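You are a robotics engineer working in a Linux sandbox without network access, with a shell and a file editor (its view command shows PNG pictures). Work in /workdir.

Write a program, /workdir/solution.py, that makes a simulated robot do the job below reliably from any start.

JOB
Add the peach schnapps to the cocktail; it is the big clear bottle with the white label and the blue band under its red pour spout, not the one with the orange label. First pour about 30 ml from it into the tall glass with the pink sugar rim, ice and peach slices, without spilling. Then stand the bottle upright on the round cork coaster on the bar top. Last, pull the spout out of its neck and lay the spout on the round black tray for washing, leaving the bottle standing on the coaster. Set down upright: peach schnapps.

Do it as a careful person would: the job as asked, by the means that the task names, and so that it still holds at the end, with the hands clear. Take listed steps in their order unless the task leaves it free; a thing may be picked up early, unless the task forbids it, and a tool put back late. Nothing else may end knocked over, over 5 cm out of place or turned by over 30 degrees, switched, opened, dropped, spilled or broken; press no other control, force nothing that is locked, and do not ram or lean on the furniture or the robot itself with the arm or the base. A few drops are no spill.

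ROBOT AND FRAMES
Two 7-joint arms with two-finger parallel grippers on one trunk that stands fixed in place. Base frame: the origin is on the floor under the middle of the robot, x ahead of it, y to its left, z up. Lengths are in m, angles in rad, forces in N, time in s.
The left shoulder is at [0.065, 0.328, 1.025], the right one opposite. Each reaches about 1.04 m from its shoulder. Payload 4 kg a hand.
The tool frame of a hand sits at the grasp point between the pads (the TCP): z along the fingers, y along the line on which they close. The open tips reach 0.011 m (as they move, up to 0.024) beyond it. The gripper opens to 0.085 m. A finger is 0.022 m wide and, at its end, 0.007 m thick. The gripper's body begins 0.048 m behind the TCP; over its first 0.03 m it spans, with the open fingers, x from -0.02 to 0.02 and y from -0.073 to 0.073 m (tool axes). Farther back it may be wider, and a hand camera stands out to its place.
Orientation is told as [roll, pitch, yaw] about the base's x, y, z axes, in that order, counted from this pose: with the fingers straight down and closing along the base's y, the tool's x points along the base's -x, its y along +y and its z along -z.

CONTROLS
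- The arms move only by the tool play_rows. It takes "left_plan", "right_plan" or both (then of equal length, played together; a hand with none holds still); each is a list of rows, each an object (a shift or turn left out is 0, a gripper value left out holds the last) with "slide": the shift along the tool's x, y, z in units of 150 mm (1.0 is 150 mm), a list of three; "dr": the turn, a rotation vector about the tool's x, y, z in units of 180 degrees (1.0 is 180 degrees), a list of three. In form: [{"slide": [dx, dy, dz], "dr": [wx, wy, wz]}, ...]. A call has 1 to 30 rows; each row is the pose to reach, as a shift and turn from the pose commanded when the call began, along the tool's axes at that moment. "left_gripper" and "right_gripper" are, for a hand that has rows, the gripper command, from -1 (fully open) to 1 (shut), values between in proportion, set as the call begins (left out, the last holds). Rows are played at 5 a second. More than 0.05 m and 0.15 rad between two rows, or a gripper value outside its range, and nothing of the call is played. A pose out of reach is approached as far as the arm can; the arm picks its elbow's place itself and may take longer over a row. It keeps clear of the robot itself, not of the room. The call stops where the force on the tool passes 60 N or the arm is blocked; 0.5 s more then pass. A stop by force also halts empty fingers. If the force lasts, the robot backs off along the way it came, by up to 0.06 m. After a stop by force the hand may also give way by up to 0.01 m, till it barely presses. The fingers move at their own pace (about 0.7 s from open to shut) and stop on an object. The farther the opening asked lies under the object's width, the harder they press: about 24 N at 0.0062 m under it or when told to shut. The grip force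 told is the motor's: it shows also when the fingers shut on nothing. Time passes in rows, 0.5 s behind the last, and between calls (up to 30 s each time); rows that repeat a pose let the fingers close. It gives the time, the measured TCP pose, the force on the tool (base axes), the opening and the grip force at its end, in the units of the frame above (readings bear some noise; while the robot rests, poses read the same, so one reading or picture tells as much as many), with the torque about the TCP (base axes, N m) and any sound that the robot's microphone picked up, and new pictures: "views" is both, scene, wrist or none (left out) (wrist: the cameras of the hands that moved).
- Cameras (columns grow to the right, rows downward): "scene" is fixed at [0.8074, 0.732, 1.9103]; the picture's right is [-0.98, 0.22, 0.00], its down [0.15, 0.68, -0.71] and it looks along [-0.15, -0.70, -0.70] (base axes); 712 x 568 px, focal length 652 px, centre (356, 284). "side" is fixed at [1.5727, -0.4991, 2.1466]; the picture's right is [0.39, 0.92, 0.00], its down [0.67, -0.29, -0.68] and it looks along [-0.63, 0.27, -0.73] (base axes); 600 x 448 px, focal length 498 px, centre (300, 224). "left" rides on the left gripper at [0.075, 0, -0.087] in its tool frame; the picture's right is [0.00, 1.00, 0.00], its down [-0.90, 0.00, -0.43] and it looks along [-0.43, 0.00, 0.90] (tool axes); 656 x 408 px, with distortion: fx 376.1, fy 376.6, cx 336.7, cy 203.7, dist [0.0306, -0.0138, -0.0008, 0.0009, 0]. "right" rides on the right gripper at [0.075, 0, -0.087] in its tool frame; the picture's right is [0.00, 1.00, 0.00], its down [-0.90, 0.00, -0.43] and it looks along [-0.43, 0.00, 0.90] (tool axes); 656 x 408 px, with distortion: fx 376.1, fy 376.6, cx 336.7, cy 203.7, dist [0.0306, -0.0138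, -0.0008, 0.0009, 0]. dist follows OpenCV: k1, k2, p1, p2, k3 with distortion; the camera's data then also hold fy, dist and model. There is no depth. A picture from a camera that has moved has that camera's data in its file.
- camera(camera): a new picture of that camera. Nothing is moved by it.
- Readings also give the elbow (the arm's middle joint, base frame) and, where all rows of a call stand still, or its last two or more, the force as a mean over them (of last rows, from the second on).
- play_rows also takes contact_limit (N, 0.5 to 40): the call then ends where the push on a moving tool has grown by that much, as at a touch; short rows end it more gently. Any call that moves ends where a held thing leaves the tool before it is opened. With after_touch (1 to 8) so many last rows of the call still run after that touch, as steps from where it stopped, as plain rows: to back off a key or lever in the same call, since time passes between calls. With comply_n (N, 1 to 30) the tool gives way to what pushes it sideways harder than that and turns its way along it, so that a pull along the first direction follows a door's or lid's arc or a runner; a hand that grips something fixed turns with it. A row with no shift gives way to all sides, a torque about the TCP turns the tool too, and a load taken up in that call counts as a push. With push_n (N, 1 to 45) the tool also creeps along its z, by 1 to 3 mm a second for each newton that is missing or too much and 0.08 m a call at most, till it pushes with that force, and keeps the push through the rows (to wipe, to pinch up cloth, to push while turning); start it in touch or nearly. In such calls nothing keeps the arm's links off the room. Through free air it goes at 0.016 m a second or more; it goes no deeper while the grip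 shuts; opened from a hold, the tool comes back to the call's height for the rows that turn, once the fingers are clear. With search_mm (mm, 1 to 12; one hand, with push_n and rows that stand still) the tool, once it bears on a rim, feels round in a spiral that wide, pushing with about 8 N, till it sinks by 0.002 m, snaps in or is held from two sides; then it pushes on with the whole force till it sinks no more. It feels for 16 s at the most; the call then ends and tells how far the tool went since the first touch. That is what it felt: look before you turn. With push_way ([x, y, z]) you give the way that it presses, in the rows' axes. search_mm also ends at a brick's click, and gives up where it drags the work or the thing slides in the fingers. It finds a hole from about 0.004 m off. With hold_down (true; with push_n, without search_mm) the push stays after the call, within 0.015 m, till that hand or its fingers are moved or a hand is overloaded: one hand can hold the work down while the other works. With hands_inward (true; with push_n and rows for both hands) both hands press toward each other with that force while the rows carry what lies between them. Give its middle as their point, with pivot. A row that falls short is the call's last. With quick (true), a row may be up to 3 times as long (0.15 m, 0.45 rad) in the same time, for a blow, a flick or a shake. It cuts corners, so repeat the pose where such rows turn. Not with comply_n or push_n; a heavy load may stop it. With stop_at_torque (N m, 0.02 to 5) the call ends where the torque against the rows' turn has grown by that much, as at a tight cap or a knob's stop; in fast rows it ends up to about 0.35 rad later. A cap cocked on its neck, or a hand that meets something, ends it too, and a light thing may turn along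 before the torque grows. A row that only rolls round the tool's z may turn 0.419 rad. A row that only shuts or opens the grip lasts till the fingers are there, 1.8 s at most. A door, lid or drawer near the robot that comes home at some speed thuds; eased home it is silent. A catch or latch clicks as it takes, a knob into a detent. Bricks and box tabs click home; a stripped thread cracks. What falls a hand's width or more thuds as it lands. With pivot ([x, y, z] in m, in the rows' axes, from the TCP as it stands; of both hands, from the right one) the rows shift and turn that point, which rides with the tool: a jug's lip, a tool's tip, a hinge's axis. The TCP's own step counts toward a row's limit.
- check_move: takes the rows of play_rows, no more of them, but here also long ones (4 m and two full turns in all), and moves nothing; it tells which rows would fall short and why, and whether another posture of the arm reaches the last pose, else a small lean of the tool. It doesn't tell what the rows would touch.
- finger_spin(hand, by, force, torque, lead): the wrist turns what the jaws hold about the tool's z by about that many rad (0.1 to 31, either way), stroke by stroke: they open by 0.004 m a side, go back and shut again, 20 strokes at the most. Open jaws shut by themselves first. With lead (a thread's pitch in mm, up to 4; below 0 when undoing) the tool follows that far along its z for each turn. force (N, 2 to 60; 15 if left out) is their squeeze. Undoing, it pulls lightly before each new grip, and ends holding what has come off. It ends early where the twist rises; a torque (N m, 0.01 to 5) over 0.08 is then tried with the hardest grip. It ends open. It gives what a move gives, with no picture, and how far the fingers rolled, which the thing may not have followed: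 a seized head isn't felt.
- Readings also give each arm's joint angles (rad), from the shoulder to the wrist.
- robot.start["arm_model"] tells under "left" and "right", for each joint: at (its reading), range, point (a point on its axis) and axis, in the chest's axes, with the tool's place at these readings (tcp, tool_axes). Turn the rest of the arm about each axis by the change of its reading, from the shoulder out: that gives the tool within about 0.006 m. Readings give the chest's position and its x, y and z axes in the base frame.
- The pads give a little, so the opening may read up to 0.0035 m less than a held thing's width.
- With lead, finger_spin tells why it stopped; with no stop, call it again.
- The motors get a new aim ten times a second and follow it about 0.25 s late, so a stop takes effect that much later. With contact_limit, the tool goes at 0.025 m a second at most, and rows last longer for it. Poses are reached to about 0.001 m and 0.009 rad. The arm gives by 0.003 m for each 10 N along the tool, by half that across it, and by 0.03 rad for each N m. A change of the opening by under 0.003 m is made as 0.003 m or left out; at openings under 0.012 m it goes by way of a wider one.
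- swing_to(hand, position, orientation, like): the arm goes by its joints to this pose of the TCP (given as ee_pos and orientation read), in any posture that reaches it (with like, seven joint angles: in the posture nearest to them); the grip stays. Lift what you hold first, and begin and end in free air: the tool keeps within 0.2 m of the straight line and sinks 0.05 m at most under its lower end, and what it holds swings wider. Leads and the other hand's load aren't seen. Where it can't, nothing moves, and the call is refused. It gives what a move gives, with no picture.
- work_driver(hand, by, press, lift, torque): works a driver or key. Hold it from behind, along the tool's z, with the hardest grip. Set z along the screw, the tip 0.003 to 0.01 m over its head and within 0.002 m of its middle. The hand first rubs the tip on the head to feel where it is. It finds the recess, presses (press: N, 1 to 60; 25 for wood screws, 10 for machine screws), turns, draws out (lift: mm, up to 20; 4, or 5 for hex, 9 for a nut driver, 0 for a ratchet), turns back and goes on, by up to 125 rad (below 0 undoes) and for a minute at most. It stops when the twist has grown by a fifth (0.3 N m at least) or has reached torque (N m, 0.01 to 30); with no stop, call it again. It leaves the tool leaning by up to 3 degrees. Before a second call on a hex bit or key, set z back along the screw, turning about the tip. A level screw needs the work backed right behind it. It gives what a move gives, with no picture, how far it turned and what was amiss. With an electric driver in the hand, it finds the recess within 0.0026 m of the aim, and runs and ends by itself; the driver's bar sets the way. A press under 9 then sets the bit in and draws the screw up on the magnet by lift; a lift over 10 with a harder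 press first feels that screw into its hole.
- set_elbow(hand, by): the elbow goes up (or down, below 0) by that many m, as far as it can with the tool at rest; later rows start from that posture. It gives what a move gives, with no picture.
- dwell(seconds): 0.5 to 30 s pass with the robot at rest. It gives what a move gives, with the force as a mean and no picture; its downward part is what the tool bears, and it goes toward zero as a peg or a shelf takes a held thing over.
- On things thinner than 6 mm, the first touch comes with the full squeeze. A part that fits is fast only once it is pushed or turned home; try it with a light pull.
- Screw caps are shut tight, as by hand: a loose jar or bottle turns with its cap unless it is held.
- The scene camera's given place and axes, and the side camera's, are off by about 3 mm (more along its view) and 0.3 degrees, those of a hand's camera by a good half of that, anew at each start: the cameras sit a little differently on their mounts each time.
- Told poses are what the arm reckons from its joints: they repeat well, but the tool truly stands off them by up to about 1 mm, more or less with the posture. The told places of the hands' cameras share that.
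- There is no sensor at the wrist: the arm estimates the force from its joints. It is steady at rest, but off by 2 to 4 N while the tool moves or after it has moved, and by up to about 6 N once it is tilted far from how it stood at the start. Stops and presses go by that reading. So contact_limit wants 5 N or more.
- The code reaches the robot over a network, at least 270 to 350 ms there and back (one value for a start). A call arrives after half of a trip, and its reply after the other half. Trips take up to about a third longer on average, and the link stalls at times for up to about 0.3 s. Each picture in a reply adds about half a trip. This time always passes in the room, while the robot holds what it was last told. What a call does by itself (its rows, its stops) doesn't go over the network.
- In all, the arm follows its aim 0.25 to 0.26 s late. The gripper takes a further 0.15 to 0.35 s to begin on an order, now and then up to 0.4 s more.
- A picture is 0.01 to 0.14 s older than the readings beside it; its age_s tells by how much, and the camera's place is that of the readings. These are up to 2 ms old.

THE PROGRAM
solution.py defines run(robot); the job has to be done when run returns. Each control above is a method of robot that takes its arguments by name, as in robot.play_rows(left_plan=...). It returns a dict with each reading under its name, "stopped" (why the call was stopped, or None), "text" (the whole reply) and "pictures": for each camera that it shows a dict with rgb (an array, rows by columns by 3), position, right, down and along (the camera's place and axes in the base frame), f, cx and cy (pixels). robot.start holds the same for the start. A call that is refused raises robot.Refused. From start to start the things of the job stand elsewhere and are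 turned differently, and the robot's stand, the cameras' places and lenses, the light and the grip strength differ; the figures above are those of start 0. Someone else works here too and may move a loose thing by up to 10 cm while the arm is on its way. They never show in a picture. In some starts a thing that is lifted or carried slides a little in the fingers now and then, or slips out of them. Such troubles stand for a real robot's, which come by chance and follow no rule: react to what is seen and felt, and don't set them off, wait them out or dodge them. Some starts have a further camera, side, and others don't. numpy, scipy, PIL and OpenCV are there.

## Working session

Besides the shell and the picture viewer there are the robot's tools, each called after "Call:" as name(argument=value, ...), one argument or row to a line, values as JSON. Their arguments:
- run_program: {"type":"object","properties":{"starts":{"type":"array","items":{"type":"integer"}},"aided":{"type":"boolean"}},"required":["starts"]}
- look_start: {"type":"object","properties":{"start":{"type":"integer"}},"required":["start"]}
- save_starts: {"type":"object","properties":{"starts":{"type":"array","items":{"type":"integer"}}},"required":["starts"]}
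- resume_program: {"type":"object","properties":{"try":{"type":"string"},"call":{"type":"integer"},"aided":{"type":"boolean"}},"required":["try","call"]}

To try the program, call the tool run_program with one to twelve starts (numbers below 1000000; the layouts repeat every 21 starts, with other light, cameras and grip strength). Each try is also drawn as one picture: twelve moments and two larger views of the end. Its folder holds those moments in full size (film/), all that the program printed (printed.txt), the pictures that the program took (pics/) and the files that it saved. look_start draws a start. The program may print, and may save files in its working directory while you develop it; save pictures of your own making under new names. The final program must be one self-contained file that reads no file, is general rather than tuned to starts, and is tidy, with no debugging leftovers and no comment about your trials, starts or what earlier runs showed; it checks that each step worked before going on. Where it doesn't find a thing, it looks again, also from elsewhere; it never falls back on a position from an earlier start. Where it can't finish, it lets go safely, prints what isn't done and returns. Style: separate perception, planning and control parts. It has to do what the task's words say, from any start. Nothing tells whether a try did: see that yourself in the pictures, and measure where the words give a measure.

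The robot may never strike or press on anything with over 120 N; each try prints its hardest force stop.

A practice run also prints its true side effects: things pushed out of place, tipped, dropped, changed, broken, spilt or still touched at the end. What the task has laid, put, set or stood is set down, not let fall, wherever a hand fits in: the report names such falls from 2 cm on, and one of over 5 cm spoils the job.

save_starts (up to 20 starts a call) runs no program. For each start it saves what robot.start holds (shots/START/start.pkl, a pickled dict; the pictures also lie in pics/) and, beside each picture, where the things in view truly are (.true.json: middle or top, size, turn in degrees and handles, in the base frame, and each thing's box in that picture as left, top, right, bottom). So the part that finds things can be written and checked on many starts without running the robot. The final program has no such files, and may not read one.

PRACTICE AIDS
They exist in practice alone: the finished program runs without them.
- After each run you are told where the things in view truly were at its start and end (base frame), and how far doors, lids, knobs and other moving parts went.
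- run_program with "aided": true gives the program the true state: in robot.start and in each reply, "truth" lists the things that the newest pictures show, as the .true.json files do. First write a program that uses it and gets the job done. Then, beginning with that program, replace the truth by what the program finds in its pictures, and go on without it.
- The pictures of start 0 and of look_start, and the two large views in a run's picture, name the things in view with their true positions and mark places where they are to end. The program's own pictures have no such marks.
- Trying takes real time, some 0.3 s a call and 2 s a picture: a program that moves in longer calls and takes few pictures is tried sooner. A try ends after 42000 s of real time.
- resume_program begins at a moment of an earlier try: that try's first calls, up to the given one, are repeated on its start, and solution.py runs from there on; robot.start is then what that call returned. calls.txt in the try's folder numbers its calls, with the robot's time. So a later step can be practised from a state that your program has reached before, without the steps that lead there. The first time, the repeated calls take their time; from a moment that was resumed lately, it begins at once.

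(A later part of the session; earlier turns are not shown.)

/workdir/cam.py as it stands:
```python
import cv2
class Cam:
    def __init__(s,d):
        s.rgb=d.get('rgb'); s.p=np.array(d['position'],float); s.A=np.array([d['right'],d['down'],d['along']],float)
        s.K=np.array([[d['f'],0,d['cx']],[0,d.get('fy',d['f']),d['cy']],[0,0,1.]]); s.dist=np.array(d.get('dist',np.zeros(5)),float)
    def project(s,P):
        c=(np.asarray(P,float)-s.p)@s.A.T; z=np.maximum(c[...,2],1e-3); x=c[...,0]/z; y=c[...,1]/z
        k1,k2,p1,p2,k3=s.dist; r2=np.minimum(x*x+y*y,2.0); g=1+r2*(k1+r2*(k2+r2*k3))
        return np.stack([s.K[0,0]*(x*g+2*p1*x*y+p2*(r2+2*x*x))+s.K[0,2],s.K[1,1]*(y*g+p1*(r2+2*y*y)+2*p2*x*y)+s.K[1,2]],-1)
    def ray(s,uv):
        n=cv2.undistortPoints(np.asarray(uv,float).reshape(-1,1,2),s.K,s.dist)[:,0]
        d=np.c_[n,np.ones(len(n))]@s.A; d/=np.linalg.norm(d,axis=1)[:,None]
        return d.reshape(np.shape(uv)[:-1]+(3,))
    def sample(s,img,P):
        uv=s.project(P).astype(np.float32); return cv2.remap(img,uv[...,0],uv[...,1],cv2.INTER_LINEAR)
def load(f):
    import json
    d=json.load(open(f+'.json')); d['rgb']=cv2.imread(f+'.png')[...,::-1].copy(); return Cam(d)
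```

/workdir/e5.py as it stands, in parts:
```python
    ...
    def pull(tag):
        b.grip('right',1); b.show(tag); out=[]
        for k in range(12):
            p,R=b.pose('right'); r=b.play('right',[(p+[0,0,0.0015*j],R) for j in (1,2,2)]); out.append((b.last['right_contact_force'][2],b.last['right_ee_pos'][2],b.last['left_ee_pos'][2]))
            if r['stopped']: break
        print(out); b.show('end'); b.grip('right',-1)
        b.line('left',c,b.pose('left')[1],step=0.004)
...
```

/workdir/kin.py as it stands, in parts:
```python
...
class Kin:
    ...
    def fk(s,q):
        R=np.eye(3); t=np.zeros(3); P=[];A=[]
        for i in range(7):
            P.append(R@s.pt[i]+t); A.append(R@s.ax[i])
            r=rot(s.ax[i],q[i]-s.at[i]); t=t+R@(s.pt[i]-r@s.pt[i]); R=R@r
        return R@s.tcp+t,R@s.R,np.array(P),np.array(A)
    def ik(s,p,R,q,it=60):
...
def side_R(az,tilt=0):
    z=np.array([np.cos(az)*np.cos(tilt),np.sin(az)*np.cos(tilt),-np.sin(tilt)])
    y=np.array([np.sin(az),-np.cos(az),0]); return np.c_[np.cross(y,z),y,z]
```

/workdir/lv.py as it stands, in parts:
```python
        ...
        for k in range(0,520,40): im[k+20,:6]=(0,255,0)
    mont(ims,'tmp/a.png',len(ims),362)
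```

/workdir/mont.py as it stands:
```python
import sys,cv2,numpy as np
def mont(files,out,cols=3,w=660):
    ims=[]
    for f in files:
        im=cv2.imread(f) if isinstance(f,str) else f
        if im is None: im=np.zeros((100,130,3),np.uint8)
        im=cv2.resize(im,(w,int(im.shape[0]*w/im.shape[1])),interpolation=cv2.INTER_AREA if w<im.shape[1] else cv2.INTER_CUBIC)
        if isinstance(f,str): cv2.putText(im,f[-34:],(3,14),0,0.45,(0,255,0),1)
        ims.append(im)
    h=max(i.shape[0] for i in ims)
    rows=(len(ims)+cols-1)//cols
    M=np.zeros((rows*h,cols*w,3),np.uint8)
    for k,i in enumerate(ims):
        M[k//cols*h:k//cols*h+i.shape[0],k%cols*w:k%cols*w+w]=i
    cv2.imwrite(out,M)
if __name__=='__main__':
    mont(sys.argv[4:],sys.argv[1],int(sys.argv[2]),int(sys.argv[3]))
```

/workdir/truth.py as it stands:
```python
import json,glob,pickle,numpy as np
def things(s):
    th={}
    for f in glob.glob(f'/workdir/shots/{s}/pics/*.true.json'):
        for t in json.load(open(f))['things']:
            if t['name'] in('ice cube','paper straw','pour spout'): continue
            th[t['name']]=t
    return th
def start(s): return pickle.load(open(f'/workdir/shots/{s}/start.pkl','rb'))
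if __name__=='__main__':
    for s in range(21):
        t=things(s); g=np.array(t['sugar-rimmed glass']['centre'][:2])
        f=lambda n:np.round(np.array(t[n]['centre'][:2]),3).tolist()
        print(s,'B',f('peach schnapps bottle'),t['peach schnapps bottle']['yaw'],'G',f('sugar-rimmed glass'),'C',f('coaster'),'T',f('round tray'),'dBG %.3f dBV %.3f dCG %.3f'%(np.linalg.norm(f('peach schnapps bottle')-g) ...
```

Call:
run_program(
  starts=[20],
  aided=true,
)

```text
start 20: the program ran to its end; ended at 126 s after 65 calls; force stops 0; side effects: schnapps is still touched; picture: runs/008_start20/film.png
truly, at the start (base frame, m): peach schnapps bottle middle [0.509, -0.128, 1.091], turned 82.0 degrees; sugar-rimmed glass middle [0.744, -0.012, 1.058], turned 90.0 degrees; coaster middle [0.69, 0.175, 0.948], turned 34.0 degrees; round tray middle [0.99, -0.023, 0.957], turned -179.0 degrees; pour spout middle [0.509, -0.128, 1.252], turned 82.0 degrees; peach vodka bottle middle [0.76, -0.368, 1.088], turned 114.0 degrees; pour spout middle [0.76, -0.368, 1.246], turned 114.0 degrees; ice cube middle [0.772, 0.412, 0.995], turned 94.0 degrees; ice cube middle [0.785, 0.366, 1.001], turned 48.0 degrees
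truly, at the end (base frame, m): peach schnapps bottle middle [0.691, 0.176, 1.098], turned 97.0 degrees; sugar-rimmed glass middle [0.744, -0.012, 1.058], turned 90.0 degrees; coaster middle [0.69, 0.175, 0.948], turned 34.0 degrees; round tray middle [0.99, -0.023, 0.957], turned -179.0 degrees; pour spout middle [0.694, 0.18, 1.259], turned 97.0 degrees; ice cube middle [0.737, 0.001, 1.166], turned 97.0 degrees; ice cube middle [0.751, -0.026, 1.139], turned 88.0 degrees; ice cube middle [0.785, 0.366, 1.001], turned 48.0 degrees; ice cube middle [0.811, 0.353, 0.992], turned 108.0 degrees; ice cube middle [0.835, 0.36, 1.012], turned 84.0 degrees; plain tall glass middle [0.93, 0.235, 1.058], turned 90.0 degrees; ice cube middle [0.814, 0.387, 0.993], turned 106.0 degrees; ice cube middle [0.772, 0.412, 0.995], turned 94.0 degrees; ice cube middle [0.872, 0.356, 1.015], turned 123.0 degrees; ice cube middle [0.804, 0.417, 0.994], turned -135.0 degrees; ice cube middle [0.836, 0.4, 0.965], turned -102.0 degrees
 -0.984, 1.45, 0.976] F [-2.1, 0.6, -0.8] T [0.14, -0.07, -0.02] o 0.085 0.1
swing left [ 0.77 -0.39  0.35  1.99  1.55 -0.33 -1.41]
L 22.1 [0.45, 0.08, 1.3996] q [0.744, -0.382, 0.328, 1.991, 1.52, -0.344, -1.393] F [3.7, 0.3, 1.3] T [0.46, 0.25, 0.1] o 0.085 0.1
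STOP play_rows stopped in row 1 (left hand): the force on the tool changed by as much as was asked; the commanded pose now lies on the row's line, as far along as the tool got
down 41.2 [0.6896, 0.1752, 1.0718] q [-2.398, -0.925, -2.033, 2.159, 0.38, -1.552, -0.89] F [3.7, -0.2, -6.8] T [0.07, 0.1, 0.21] o 0.0764 30.2
p42 49.0 [0.6871, 0.1729, 1.2307] q [0.621, 0.712, -0.171, 0.564, 0.147, 1.03, -0.04] F [-1.4, -0.5, 0.3] T [0.09, 0.09, 0.0] o 0.0293 29.8
STOP play_rows stopped in row 3 (right hand): the arm was blocked; the commanded pose is now the measured one
[(-3.2, 1.2317, 1.0727), (-8.3, 1.2327, 1.0738), (-12.6, 1.233, 1.074), (-14.1, 1.233, 1.074), (-13.4, 1.2332, 1.0741), (-13.3, 1.233, 1.0735), (-13.6, 1.2332, 1.0736), (-13.7, 1.2335, 1.0738), (-14.2, 1.2333, 1.0736), (-13.9, 1.2335, 1.0738), (-7.4, 1.2328, 1.0731)]
end 65.1 [0.6925, 0.1775, 1.2328] q [0.642, 0.808, -0.164, 0.337, 0.141, 1.197, -0.017] F [-2.4, 0.6, -7.4] T [-0.06, -0.23, 0.27] o 0.0293 29.8
p25 76.9 [0.6875, 0.1718, 1.2279] q [0.218, 0.667, -0.597, 1.002, -0.264, 0.536, 0.7] F [-0.1, -0.3, 0.0] T [0.04, -0.19, -0.38] o 0.0293 29.5
[(-5.7, 1.2282, 1.072), (-10.9, 1.2295, 1.0737), (-13.2, 1.2306, 1.0745), (-14.6, 1.2318, 1.0752), (-16.2, 1.2331, 1.0763), (-17.8, 1.2337, 1.0771), (-18.0, 1.2339, 1.077), (-17.6, 1.2338, 1.0769), (-17.0, 1.2337, 1.0764), (-17.5, 1.234, 1.0766), (-17.6, 1.2343, 1.0766), (-17.1, 1.2345, 1.0764)]
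end 93.9 [0.6929, 0.1742, 1.2345] q [0.255, 0.689, -0.559, 0.894, -0.243, 0.644, 0.642] F [-6.2, -0.1, -17.1] T [-0.01, -0.1, -0.35] o 0.0289 29.8
spout 105.7 [0.6853, 0.1717, 1.2519] q [0.635, 0.738, -0.164, 0.443, 0.147, 1.127, -0.03] F [-1.7, 0.3, -0.4] T [-0.03, -0.09, -0.04] o 0.03 30.1
STOP play_rows stopped in row 3 (right hand): the arm was blocked; the commanded pose is now the measured one
[(-5.3, 1.252, 1.0721), (-11.1, 1.2521, 1.0722), (-13.5, 1.2524, 1.0723), (-13.8, 1.2525, 1.0724), (-13.8, 1.2523, 1.0726), (-13.9, 1.2528, 1.0727), (-13.0, 1.2529, 1.0728), (-12.5, 1.253, 1.0728), (-12.4, 1.2531, 1.0729), (-12.7, 1.2532, 1.0729), (-5.9, 1.253, 1.073)]
end 122.0 [0.691, 0.1761, 1.253] q [0.667, 0.909, -0.155, 0.038, 0.14, 1.391, 0.014] F [-2.7, 0.2, -5.9] T [-0.08, -0.02, 0.02] o 0.03 29.7
```

```bash
cd /workdir
cat >> kin.py <<'E'
LIM=np.array([39,39,39,39,9,9,9.])
def capacity(K,q,mg=1.35,sign=1,detail=False):
    p,R,P,A=K.fk(q); z=R[:,2]
    ua=P[3]-P[1]; fa=P[5]-P[3]
    ms=[(1.164,P[1]+ua*0.237,2),(1.164,P[1]+ua*0.78,3),(0.93,P[3]+fa*0.24,4),(0.678,P[3]+fa*0.865,5),(0.678,P[5]+0.045*z,6),(0.5,P[5]+0.136*z,7),(mg,P[5]+0.22*z,7)]
    up=np.array([0,0,1.]); tg=np.zeros(7)
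    for m,c,n in ms: tg[:n]+=np.einsum('ij,ij->i',A[:n],np.cross(c-P[:n],9.81*m*up))
    tf=sign*np.einsum('ij,ij->i',A,np.cross(p-P,up))
    F=(LIM-np.sign(tf)*tg)/np.maximum(np.abs(tf),1e-6)
    return F if detail else F.min()
E
cat > t3.py <<'E'
from kin import *; from truth import *
np.set_printoptions(precision=2,suppress=True,linewidth=200)
st=start(8); KK={h:Kin(st['arm_model'][h],np.array(st['chest position'])) for h in('left','right')}
for q,F in (([0.642,0.78,-0.164,0.4,0.141,1.15,-0.017],14),([0.255,0.689,-0.559,0.894,-0.243,0.644,0.642],17.5),([-0.24,0.27,-1.09,2.02,0.06,-0.53,0.2],16.4),([0.65,0.85,-0.16,0.17,0.14,1.3,0.0],12.3)):
    print(F,np.minimum(capacity(KK['right'],q,detail=True),99))
rng=np.random.default_rng(0)
for s in (20,15,2,0,3,9,8,19):
    C=np.array(things(s)['coaster']['centre']); p=np.array([C[0],C[1],1.252])
    for h,K in KK.items():
        d=p-K.pt[1]; rad=np.arctan2(d[1],d[0]); res=[]
        for pit in (0,20,35,50,65,80):
            for da in (-40,-20,0,20,40):
                R=side_R(rad+np.radians(da),np.radians(pit))
                for k in range(6):
                    q0=np.array([rng.uniform(-1.5,1.5),rng.uniform(0.1,1.2),rng.uniform(-1.7,1.7),1.3,rng.uniform(-1.5,1.5),0.8,0])
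                    q=K.ik(p,R,q0,25)
                    if q is not None and K.fk(q)[2][3,2]>1.15 and q[3]>0.45: res.append((capacity(K,q),pit,da,q))
        res.sort(key=lambda r:-r[0])
        print(s,h,'%.2f'%np.hypot(*d[:2]),[(round(r[0]),r[1],r[2]) for r in res[:4]],res[0][3])
E
python3 t3.py
```

```text
14 [99.   14.   99.   52.37 99.   27.41 99.  ]
17.5 [99.   18.3  99.   48.73 74.8  28.88 99.  ]
16.4 [99.   88.6  99.   48.27 99.   17.09 99.  ]
12.3 [99.   13.55 99.   56.18 99.   27.11 99.  ]
20 left 0.65 [(59, 0, -20), (47, 20, -20), (46, 20, 40), (46, 20, -20)] [-0.92  0.91 -1.64  1.87 -0.3  -0.37  1.19]
20 right 0.80 [(28, 0, 20), (27, 0, -20), (25, 0, -40), (25, 0, 0)] [-0.11  1.02 -1.41  1.34 -0.47 -0.15  1.46]
15 left 0.61 [(58, 0, 40), (57, 0, 40), (53, 0, -20), (52, 0, -40)] [-1.59 -0.94 -1.5   1.72  0.76  0.26 -1.7 ]
15 right 0.76 [(38, 0, 20), (37, 0, -20), (37, 0, 20), (35, 0, -40)] [-0.18  0.98 -1.45  1.49 -0.34 -0.21  1.31]
2 left 0.58 [(47, 50, 20), (46, 20, 40), (46, 50, -40), (46, 50, -40)] [-0.25  0.4  -1.19  1.16  0.92  1.35 -0.88]
2 right 0.74 [(44, 0, 20), (43, 0, -20), (43, 0, -40), (37, 0, 40)] [-0.2   0.97 -1.48  1.56 -0.3  -0.24  1.26]
0 left 0.50 [(71, 0, -40), (67, 65, 40), (65, 65, 40), (64, 65, 0)] [ 1.75 -1.01  1.27  2.06 -0.76  0.19  1.7 ]
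0 right 0.72 [(50, 0, -40), (50, 0, -40), (48, 0, 20), (44, 0, 40)] [ 1.86  0.91  1.36  1.4   0.82  0.41 -1.72]
3 left 0.61 [(53, 0, -20), (45, 20, -20), (44, 50, 40), (44, 20, 20)] [-0.51  0.99 -1.79  1.98 -0.52 -0.46  1.46]
3 right 0.52 [(63, 0, -20), (61, 65, 0), (59, 0, 40), (56, 65, -20)] [-1.12 -0.82 -1.18  2.18  0.45 -0.43 -1.18]
9 left 0.63 [(63, 0, 40), (61, 0, 40), (57, 0, 40), (57, 0, 40)] [ 2.01  0.87  1.57  1.73  0.99  0.34 -1.88]
9 right 0.54 [(57, 65, -20), (56, 65, -20), (54, 65, -20), (54, 0, 20)] [ 1.27  0.7   1.91  0.96 -0.98  1.81  0.2 ]
8 left 0.51 [(66, 0, 40), (66, 65, 40), (66, 65, 0), (64, 65, -40)] [-1.12 -1.01 -1.23  1.99 -2.75 -0.17  1.83]
8 right 0.62 [(57, 0, -20), (57, 0, -40), (55, 0, -40), (52, 0, 40)] [ 2.06  0.92  1.84  2.    0.57 -0.44 -1.44]
19 left 0.37 [(113, 80, -40), (103, 80, 40), (95, 80, -40), (95, 80, -40)] [ 1.3   0.34  1.8   1.16 -0.55  1.97  1.21]
19 right 0.67 [(57, 0, 20), (52, 0, 40), (51, 0, -40), (49, 0, 40)] [-0.1   0.93 -1.61  1.81 -0.32 -0.34  1.24]
```

```bash
cd /workdir
python3 - <<'E'
import numpy as np
exec(open('cam.py').read())
from mont import mont
def plane(f,o,u,hs,zs,s=0.0002):
    c=load(f); a=np.arange(hs[0],hs[1],s); z=np.arange(zs[1],zs[0],-s)
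    P=np.array(o)+a[None,:,None]*np.array(u)+z[:,None,None]*np.array([0,0,1.])
    im=c.sample(c.rgb,P)[...,::-1].copy()
    for zz in np.arange(np.ceil(zs[0]*100)/100,zs[1],0.01):
        y=int(round((zs[1]-zz)/s)); im[y,::3]=(0,255,0); cv2.putText(im,'%.2f'%zz,(0,y-2),0,0.4,(0,255,255),1)
    for aa in np.arange(np.ceil(hs[0]*100)/100,hs[1],0.01):
        im[::3,int(round((aa-hs[0])/s))]=(0,255,0) if abs(aa)>1e-6 else (255,255,0)
    return im
u=(np.cos(np.radians(-34)),np.sin(np.radians(-34)),0)
d='runs/003_start0/pics/'
ims=[plane(d+'011_right',(0.511,-0.035,0.945),u,(-0.045,0.045),(0.18,0.355)),plane(d+'010_right',(0.511,-0.035,0.945),u,(-0.045,0.045),(0.18,0.355)),
 plane(d+'010_right',(0.511,-0.035,0.945),u,(-0.045,0.045),(0.08,0.255)),plane(d+'008_left',(0.694,-0.012,0.945),(-0.97,-0.23,0),(-0.045,0.045),(0.08,0.255))]
mont(ims,'tmp/a.png',4,450)
E
```

```text
Traceback (most recent call last):
  File "<stdin>", line 15, in <module>
  File "<stdin>", line 9, in plane
IndexError: index 875 is out of bounds for axis 0 with size 875
```

View /workdir/tmp/a.png

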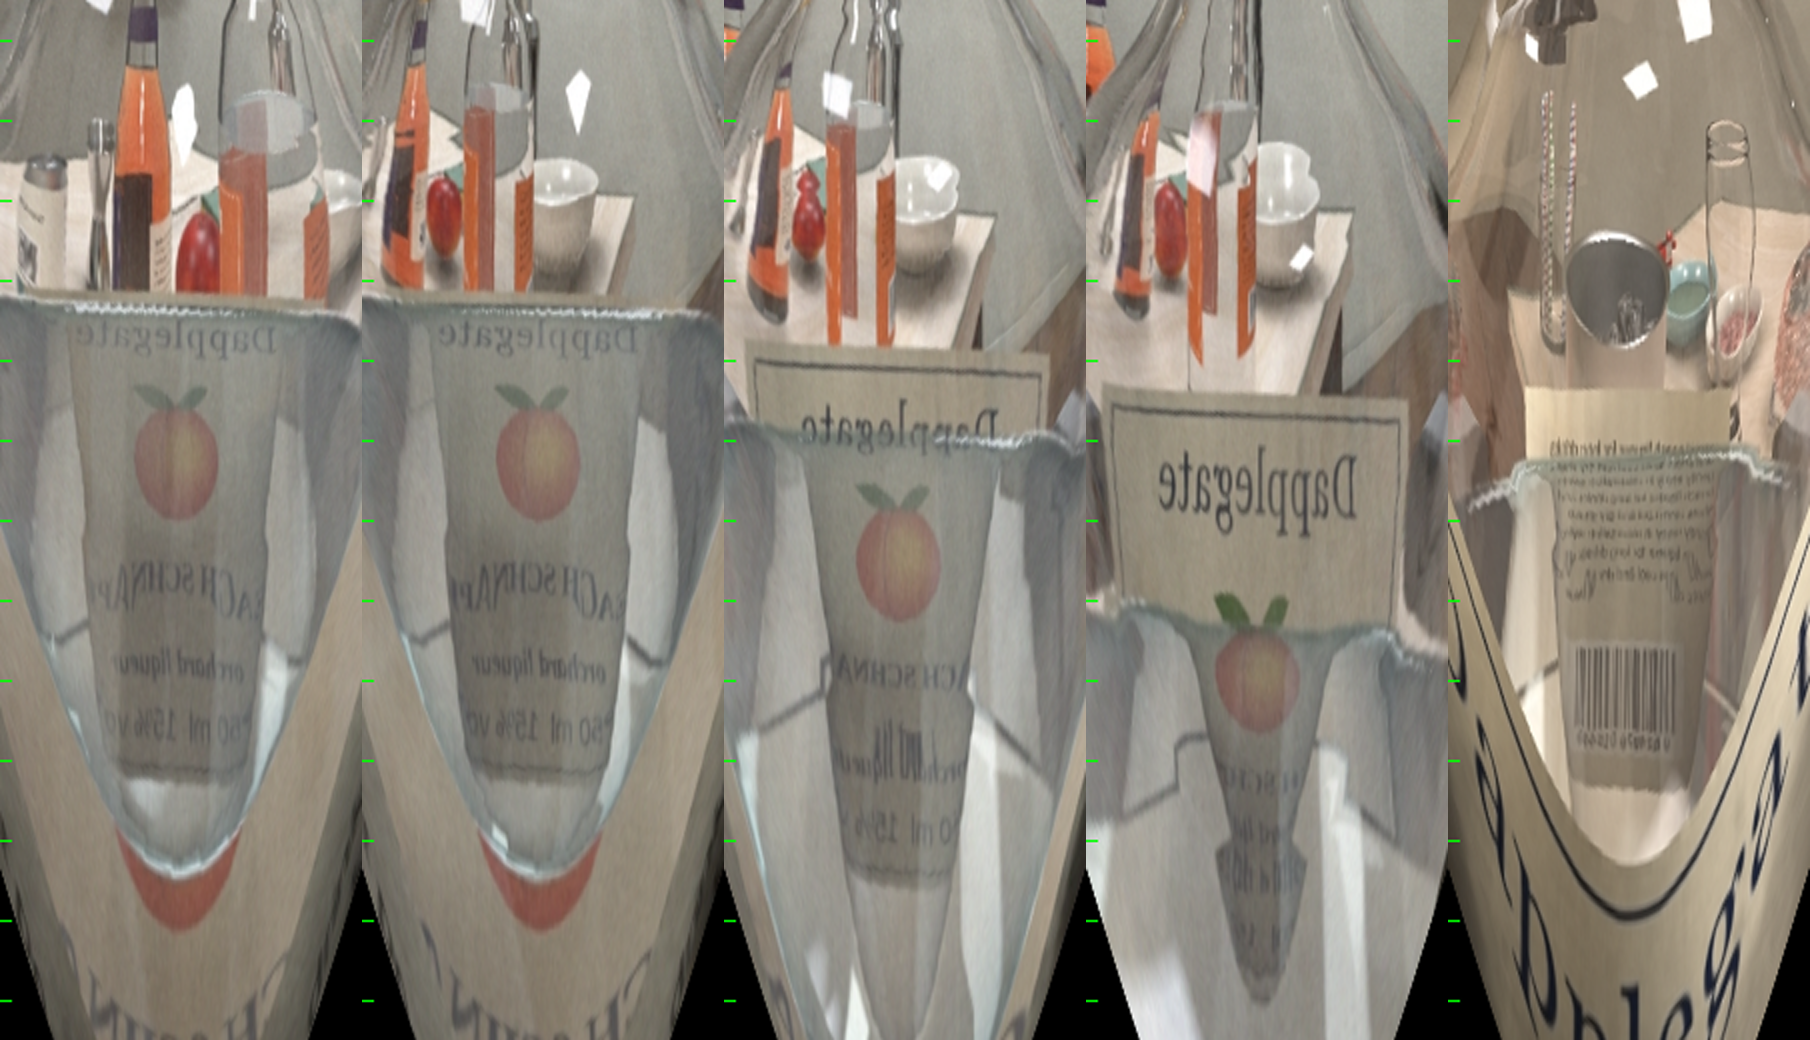

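```bash
cd /workdir; cat > pl.py <<'E'
import numpy as np
exec(open('cam.py').read())
from mont import mont
def plane(f,o,u,hs,zs,s=0.0002):
    c=load(f); a=np.arange(hs[0],hs[1],s); z=np.arange(zs[1],zs[0],-s)
    P=np.array(o)+a[None,:,None]*np.array(u)+z[:,None,None]*np.array([0,0,1.])
    im=c.sample(c.rgb,P)[...,::-1].copy()
    for zz in np.arange(np.ceil(zs[0]*100)/100,zs[1],0.01):
        y=min(len(z)-1,int(round((zs[1]-zz)/s))); im[y,::3]=(0,255,0); cv2.putText(im,'%.2f'%zz,(0,y-2),0,0.4,(0,255,255),1)
    for aa in np.arange(np.ceil(hs[0]*100)/100,hs[1],0.01):
        im[::3,int(round((aa-hs[0])/s))]=(0,255,0) if abs(aa)>1e-6 else (255,255,0)
    return im
u=(np.cos(np.radians(-34)),np.sin(np.radians(-34)),0)
d='runs/003_start0/pics/'
ims=[plane(d+'011_right',(0.511,-0.035,0.945),u,(-0.045,0.045),(0.18,0.355)),
 plane(d+'014_right',(0.511,-0.035,0.945),u,(-0.045,0.045),(0.08,0.255)),plane(d+'008_left',(0.694,-0.012,0.945),(-0.97,-0.23,0),(-0.045,0.045),(0.08,0.255))]
mont(ims,'tmp/a.png',3,450)
E
python3 pl.py && echo ok
```

```text
ok
```

View /workdir/tmp/a.png

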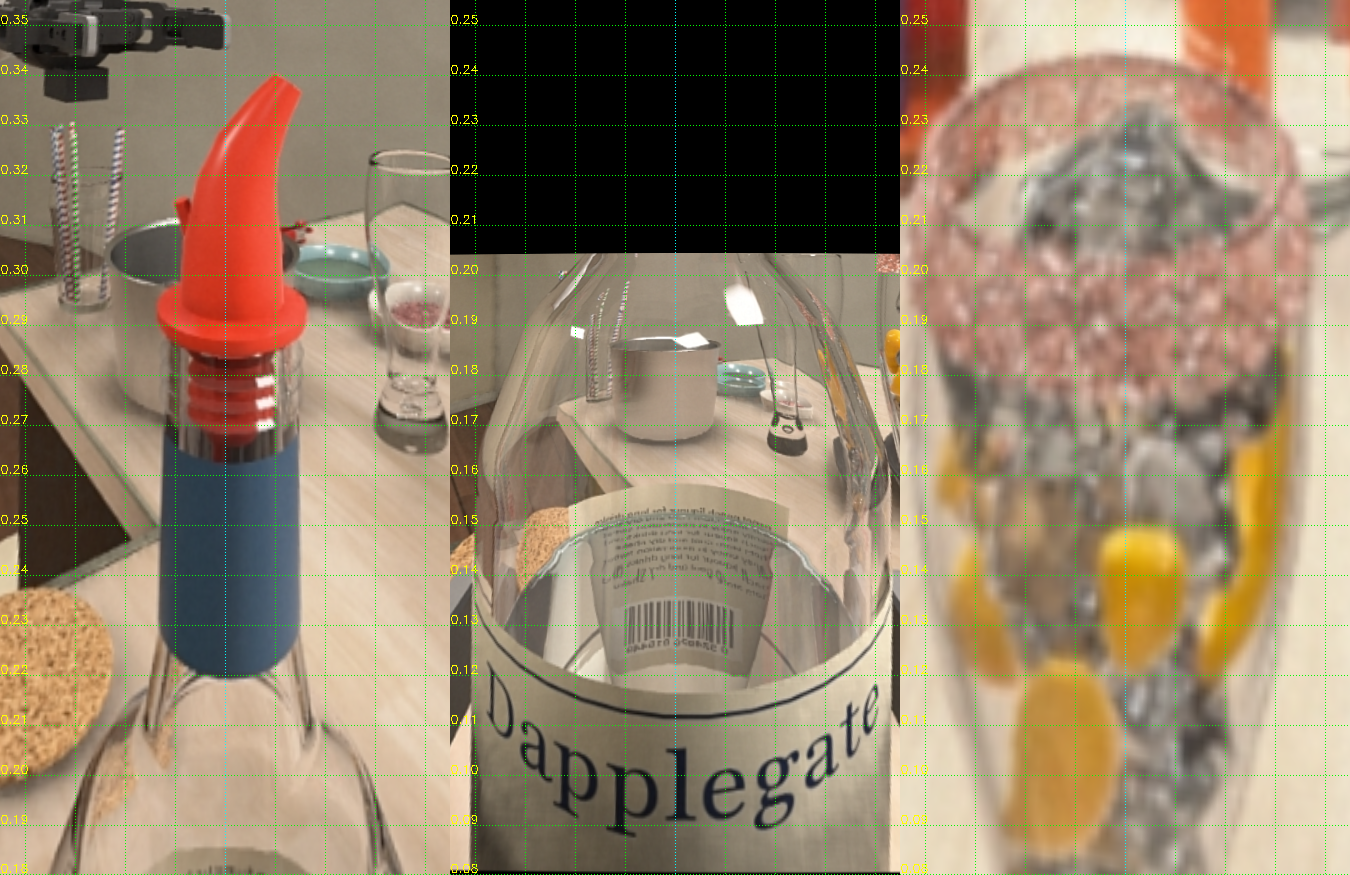

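```bash
cd /workdir
cat > cs.py <<'E'
import numpy as np
exec(open('cam.py').read())
from truth import *
np.set_printoptions(precision=2,suppress=True,linewidth=200)
S={}
def add(n,c,P):
    uv=c.project(P); h,w=c.rgb.shape[:2]
    if uv.min()<2 or uv[...,0].max()>w-2 or uv[...,1].max()>h-2: return
    v=np.median(c.sample(cv2.GaussianBlur(c.rgb.astype(np.float32),(0,0),0.8),P[None])[0],0)+4
    S.setdefault(n,[]).append([np.log(v[0]/v[1]),np.log(v[2]/v[1]),v[1]])
for s in range(40):
    st=start(s); t=things(s); g=lambda n:np.r_[t[n]['centre'][:2],0.945]
    for k in('scene','side'):
        c=Cam(st['pictures'][k]); zz=lambda *z:np.array([[0,0,a] for a in z])
        add('band',c,g('peach schnapps bottle')+zz(.24,.245,.25)); add('spout',c,g('peach schnapps bottle')+zz(.298,.305,.31))
        add('vband',c,g('peach vodka bottle')+zz(.235,.24,.245)); add('vspout',c,g('peach vodka bottle')+zz(.295,.30,.305))
        a=np.arange(12)*np.pi/6; ring=np.c_[np.cos(a),np.sin(a),0*a]
        add('coaster',c,g('coaster')+ring*0.03+[0,0,.006]); add('tray',c,g('round tray')+ring*0.1)
        G=g('sugar-rimmed glass'); d=c.p-G; a0=np.arctan2(d[1],d[0])+np.linspace(-0.7,0.7,7)
        add('rim',c,G+np.c_[np.cos(a0),np.sin(a0),0*a0]*0.039+[0,0,.215]); add('bar',c,g('coaster')+ring*0.07)
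        add('floor',c,np.array([0.3,-0.6,0])+ring*0.1)
for n,v in S.items():
    v=np.array(v); print(n,len(v),*[np.percentile(v[:,i],[0,5,50,95,100]) for i in range(3)])
E
python3 cs.py
```

```text
band 80 [-0.35 -0.32 -0.23 -0.13  0.08] [-0.02  0.1   0.19  0.26  0.28] [ 47.39  59.23  77.57 105.72 119.53]
spout 80 [0.6  0.97 1.15 1.26 1.35] [-0.56 -0.44 -0.35 -0.27 -0.13] [ 41.85  50.15  64.62  90.8  108.61]
vband 80 [0.11 0.28 0.58 0.67 0.71] [-1.19 -0.95 -0.82 -0.21 -0.09] [ 57.27  69.11  90.6  147.51 228.15]
vspout 80 [0.47 0.62 0.91 1.08 1.09] [-1.13 -1.04 -0.76 -0.39 -0.33] [ 53.66  67.08  87.24 135.72 161.57]
coaster 80 [0.11 0.18 0.23 0.3  0.45] [-0.49 -0.42 -0.35 -0.28 -0.1 ] [104.02 134.25 155.57 181.44 193.25]
tray 78 [-0.1  -0.04  0.03  0.09  0.15] [-0.17 -0.11 -0.04  0.01  0.02] [ 74.95  78.93  90.22 109.34 116.34]
rim 80 [0.12 0.16 0.25 0.32 0.35] [-0.39 -0.23 -0.12 -0.07 -0.04] [100.05 112.98 136.93 168.62 191.9 ]
bar 80 [-0.03  0.02  0.08  0.16  0.23] [-0.24 -0.17 -0.11 -0.05 -0.  ] [126.95 145.46 184.18 225.95 257.45]
floor 57 [-0.02  0.03  0.08  0.2   0.22] [-0.24 -0.18 -0.1  -0.05 -0.02] [ 86.46  97.48 186.07 228.17 232.69]
```

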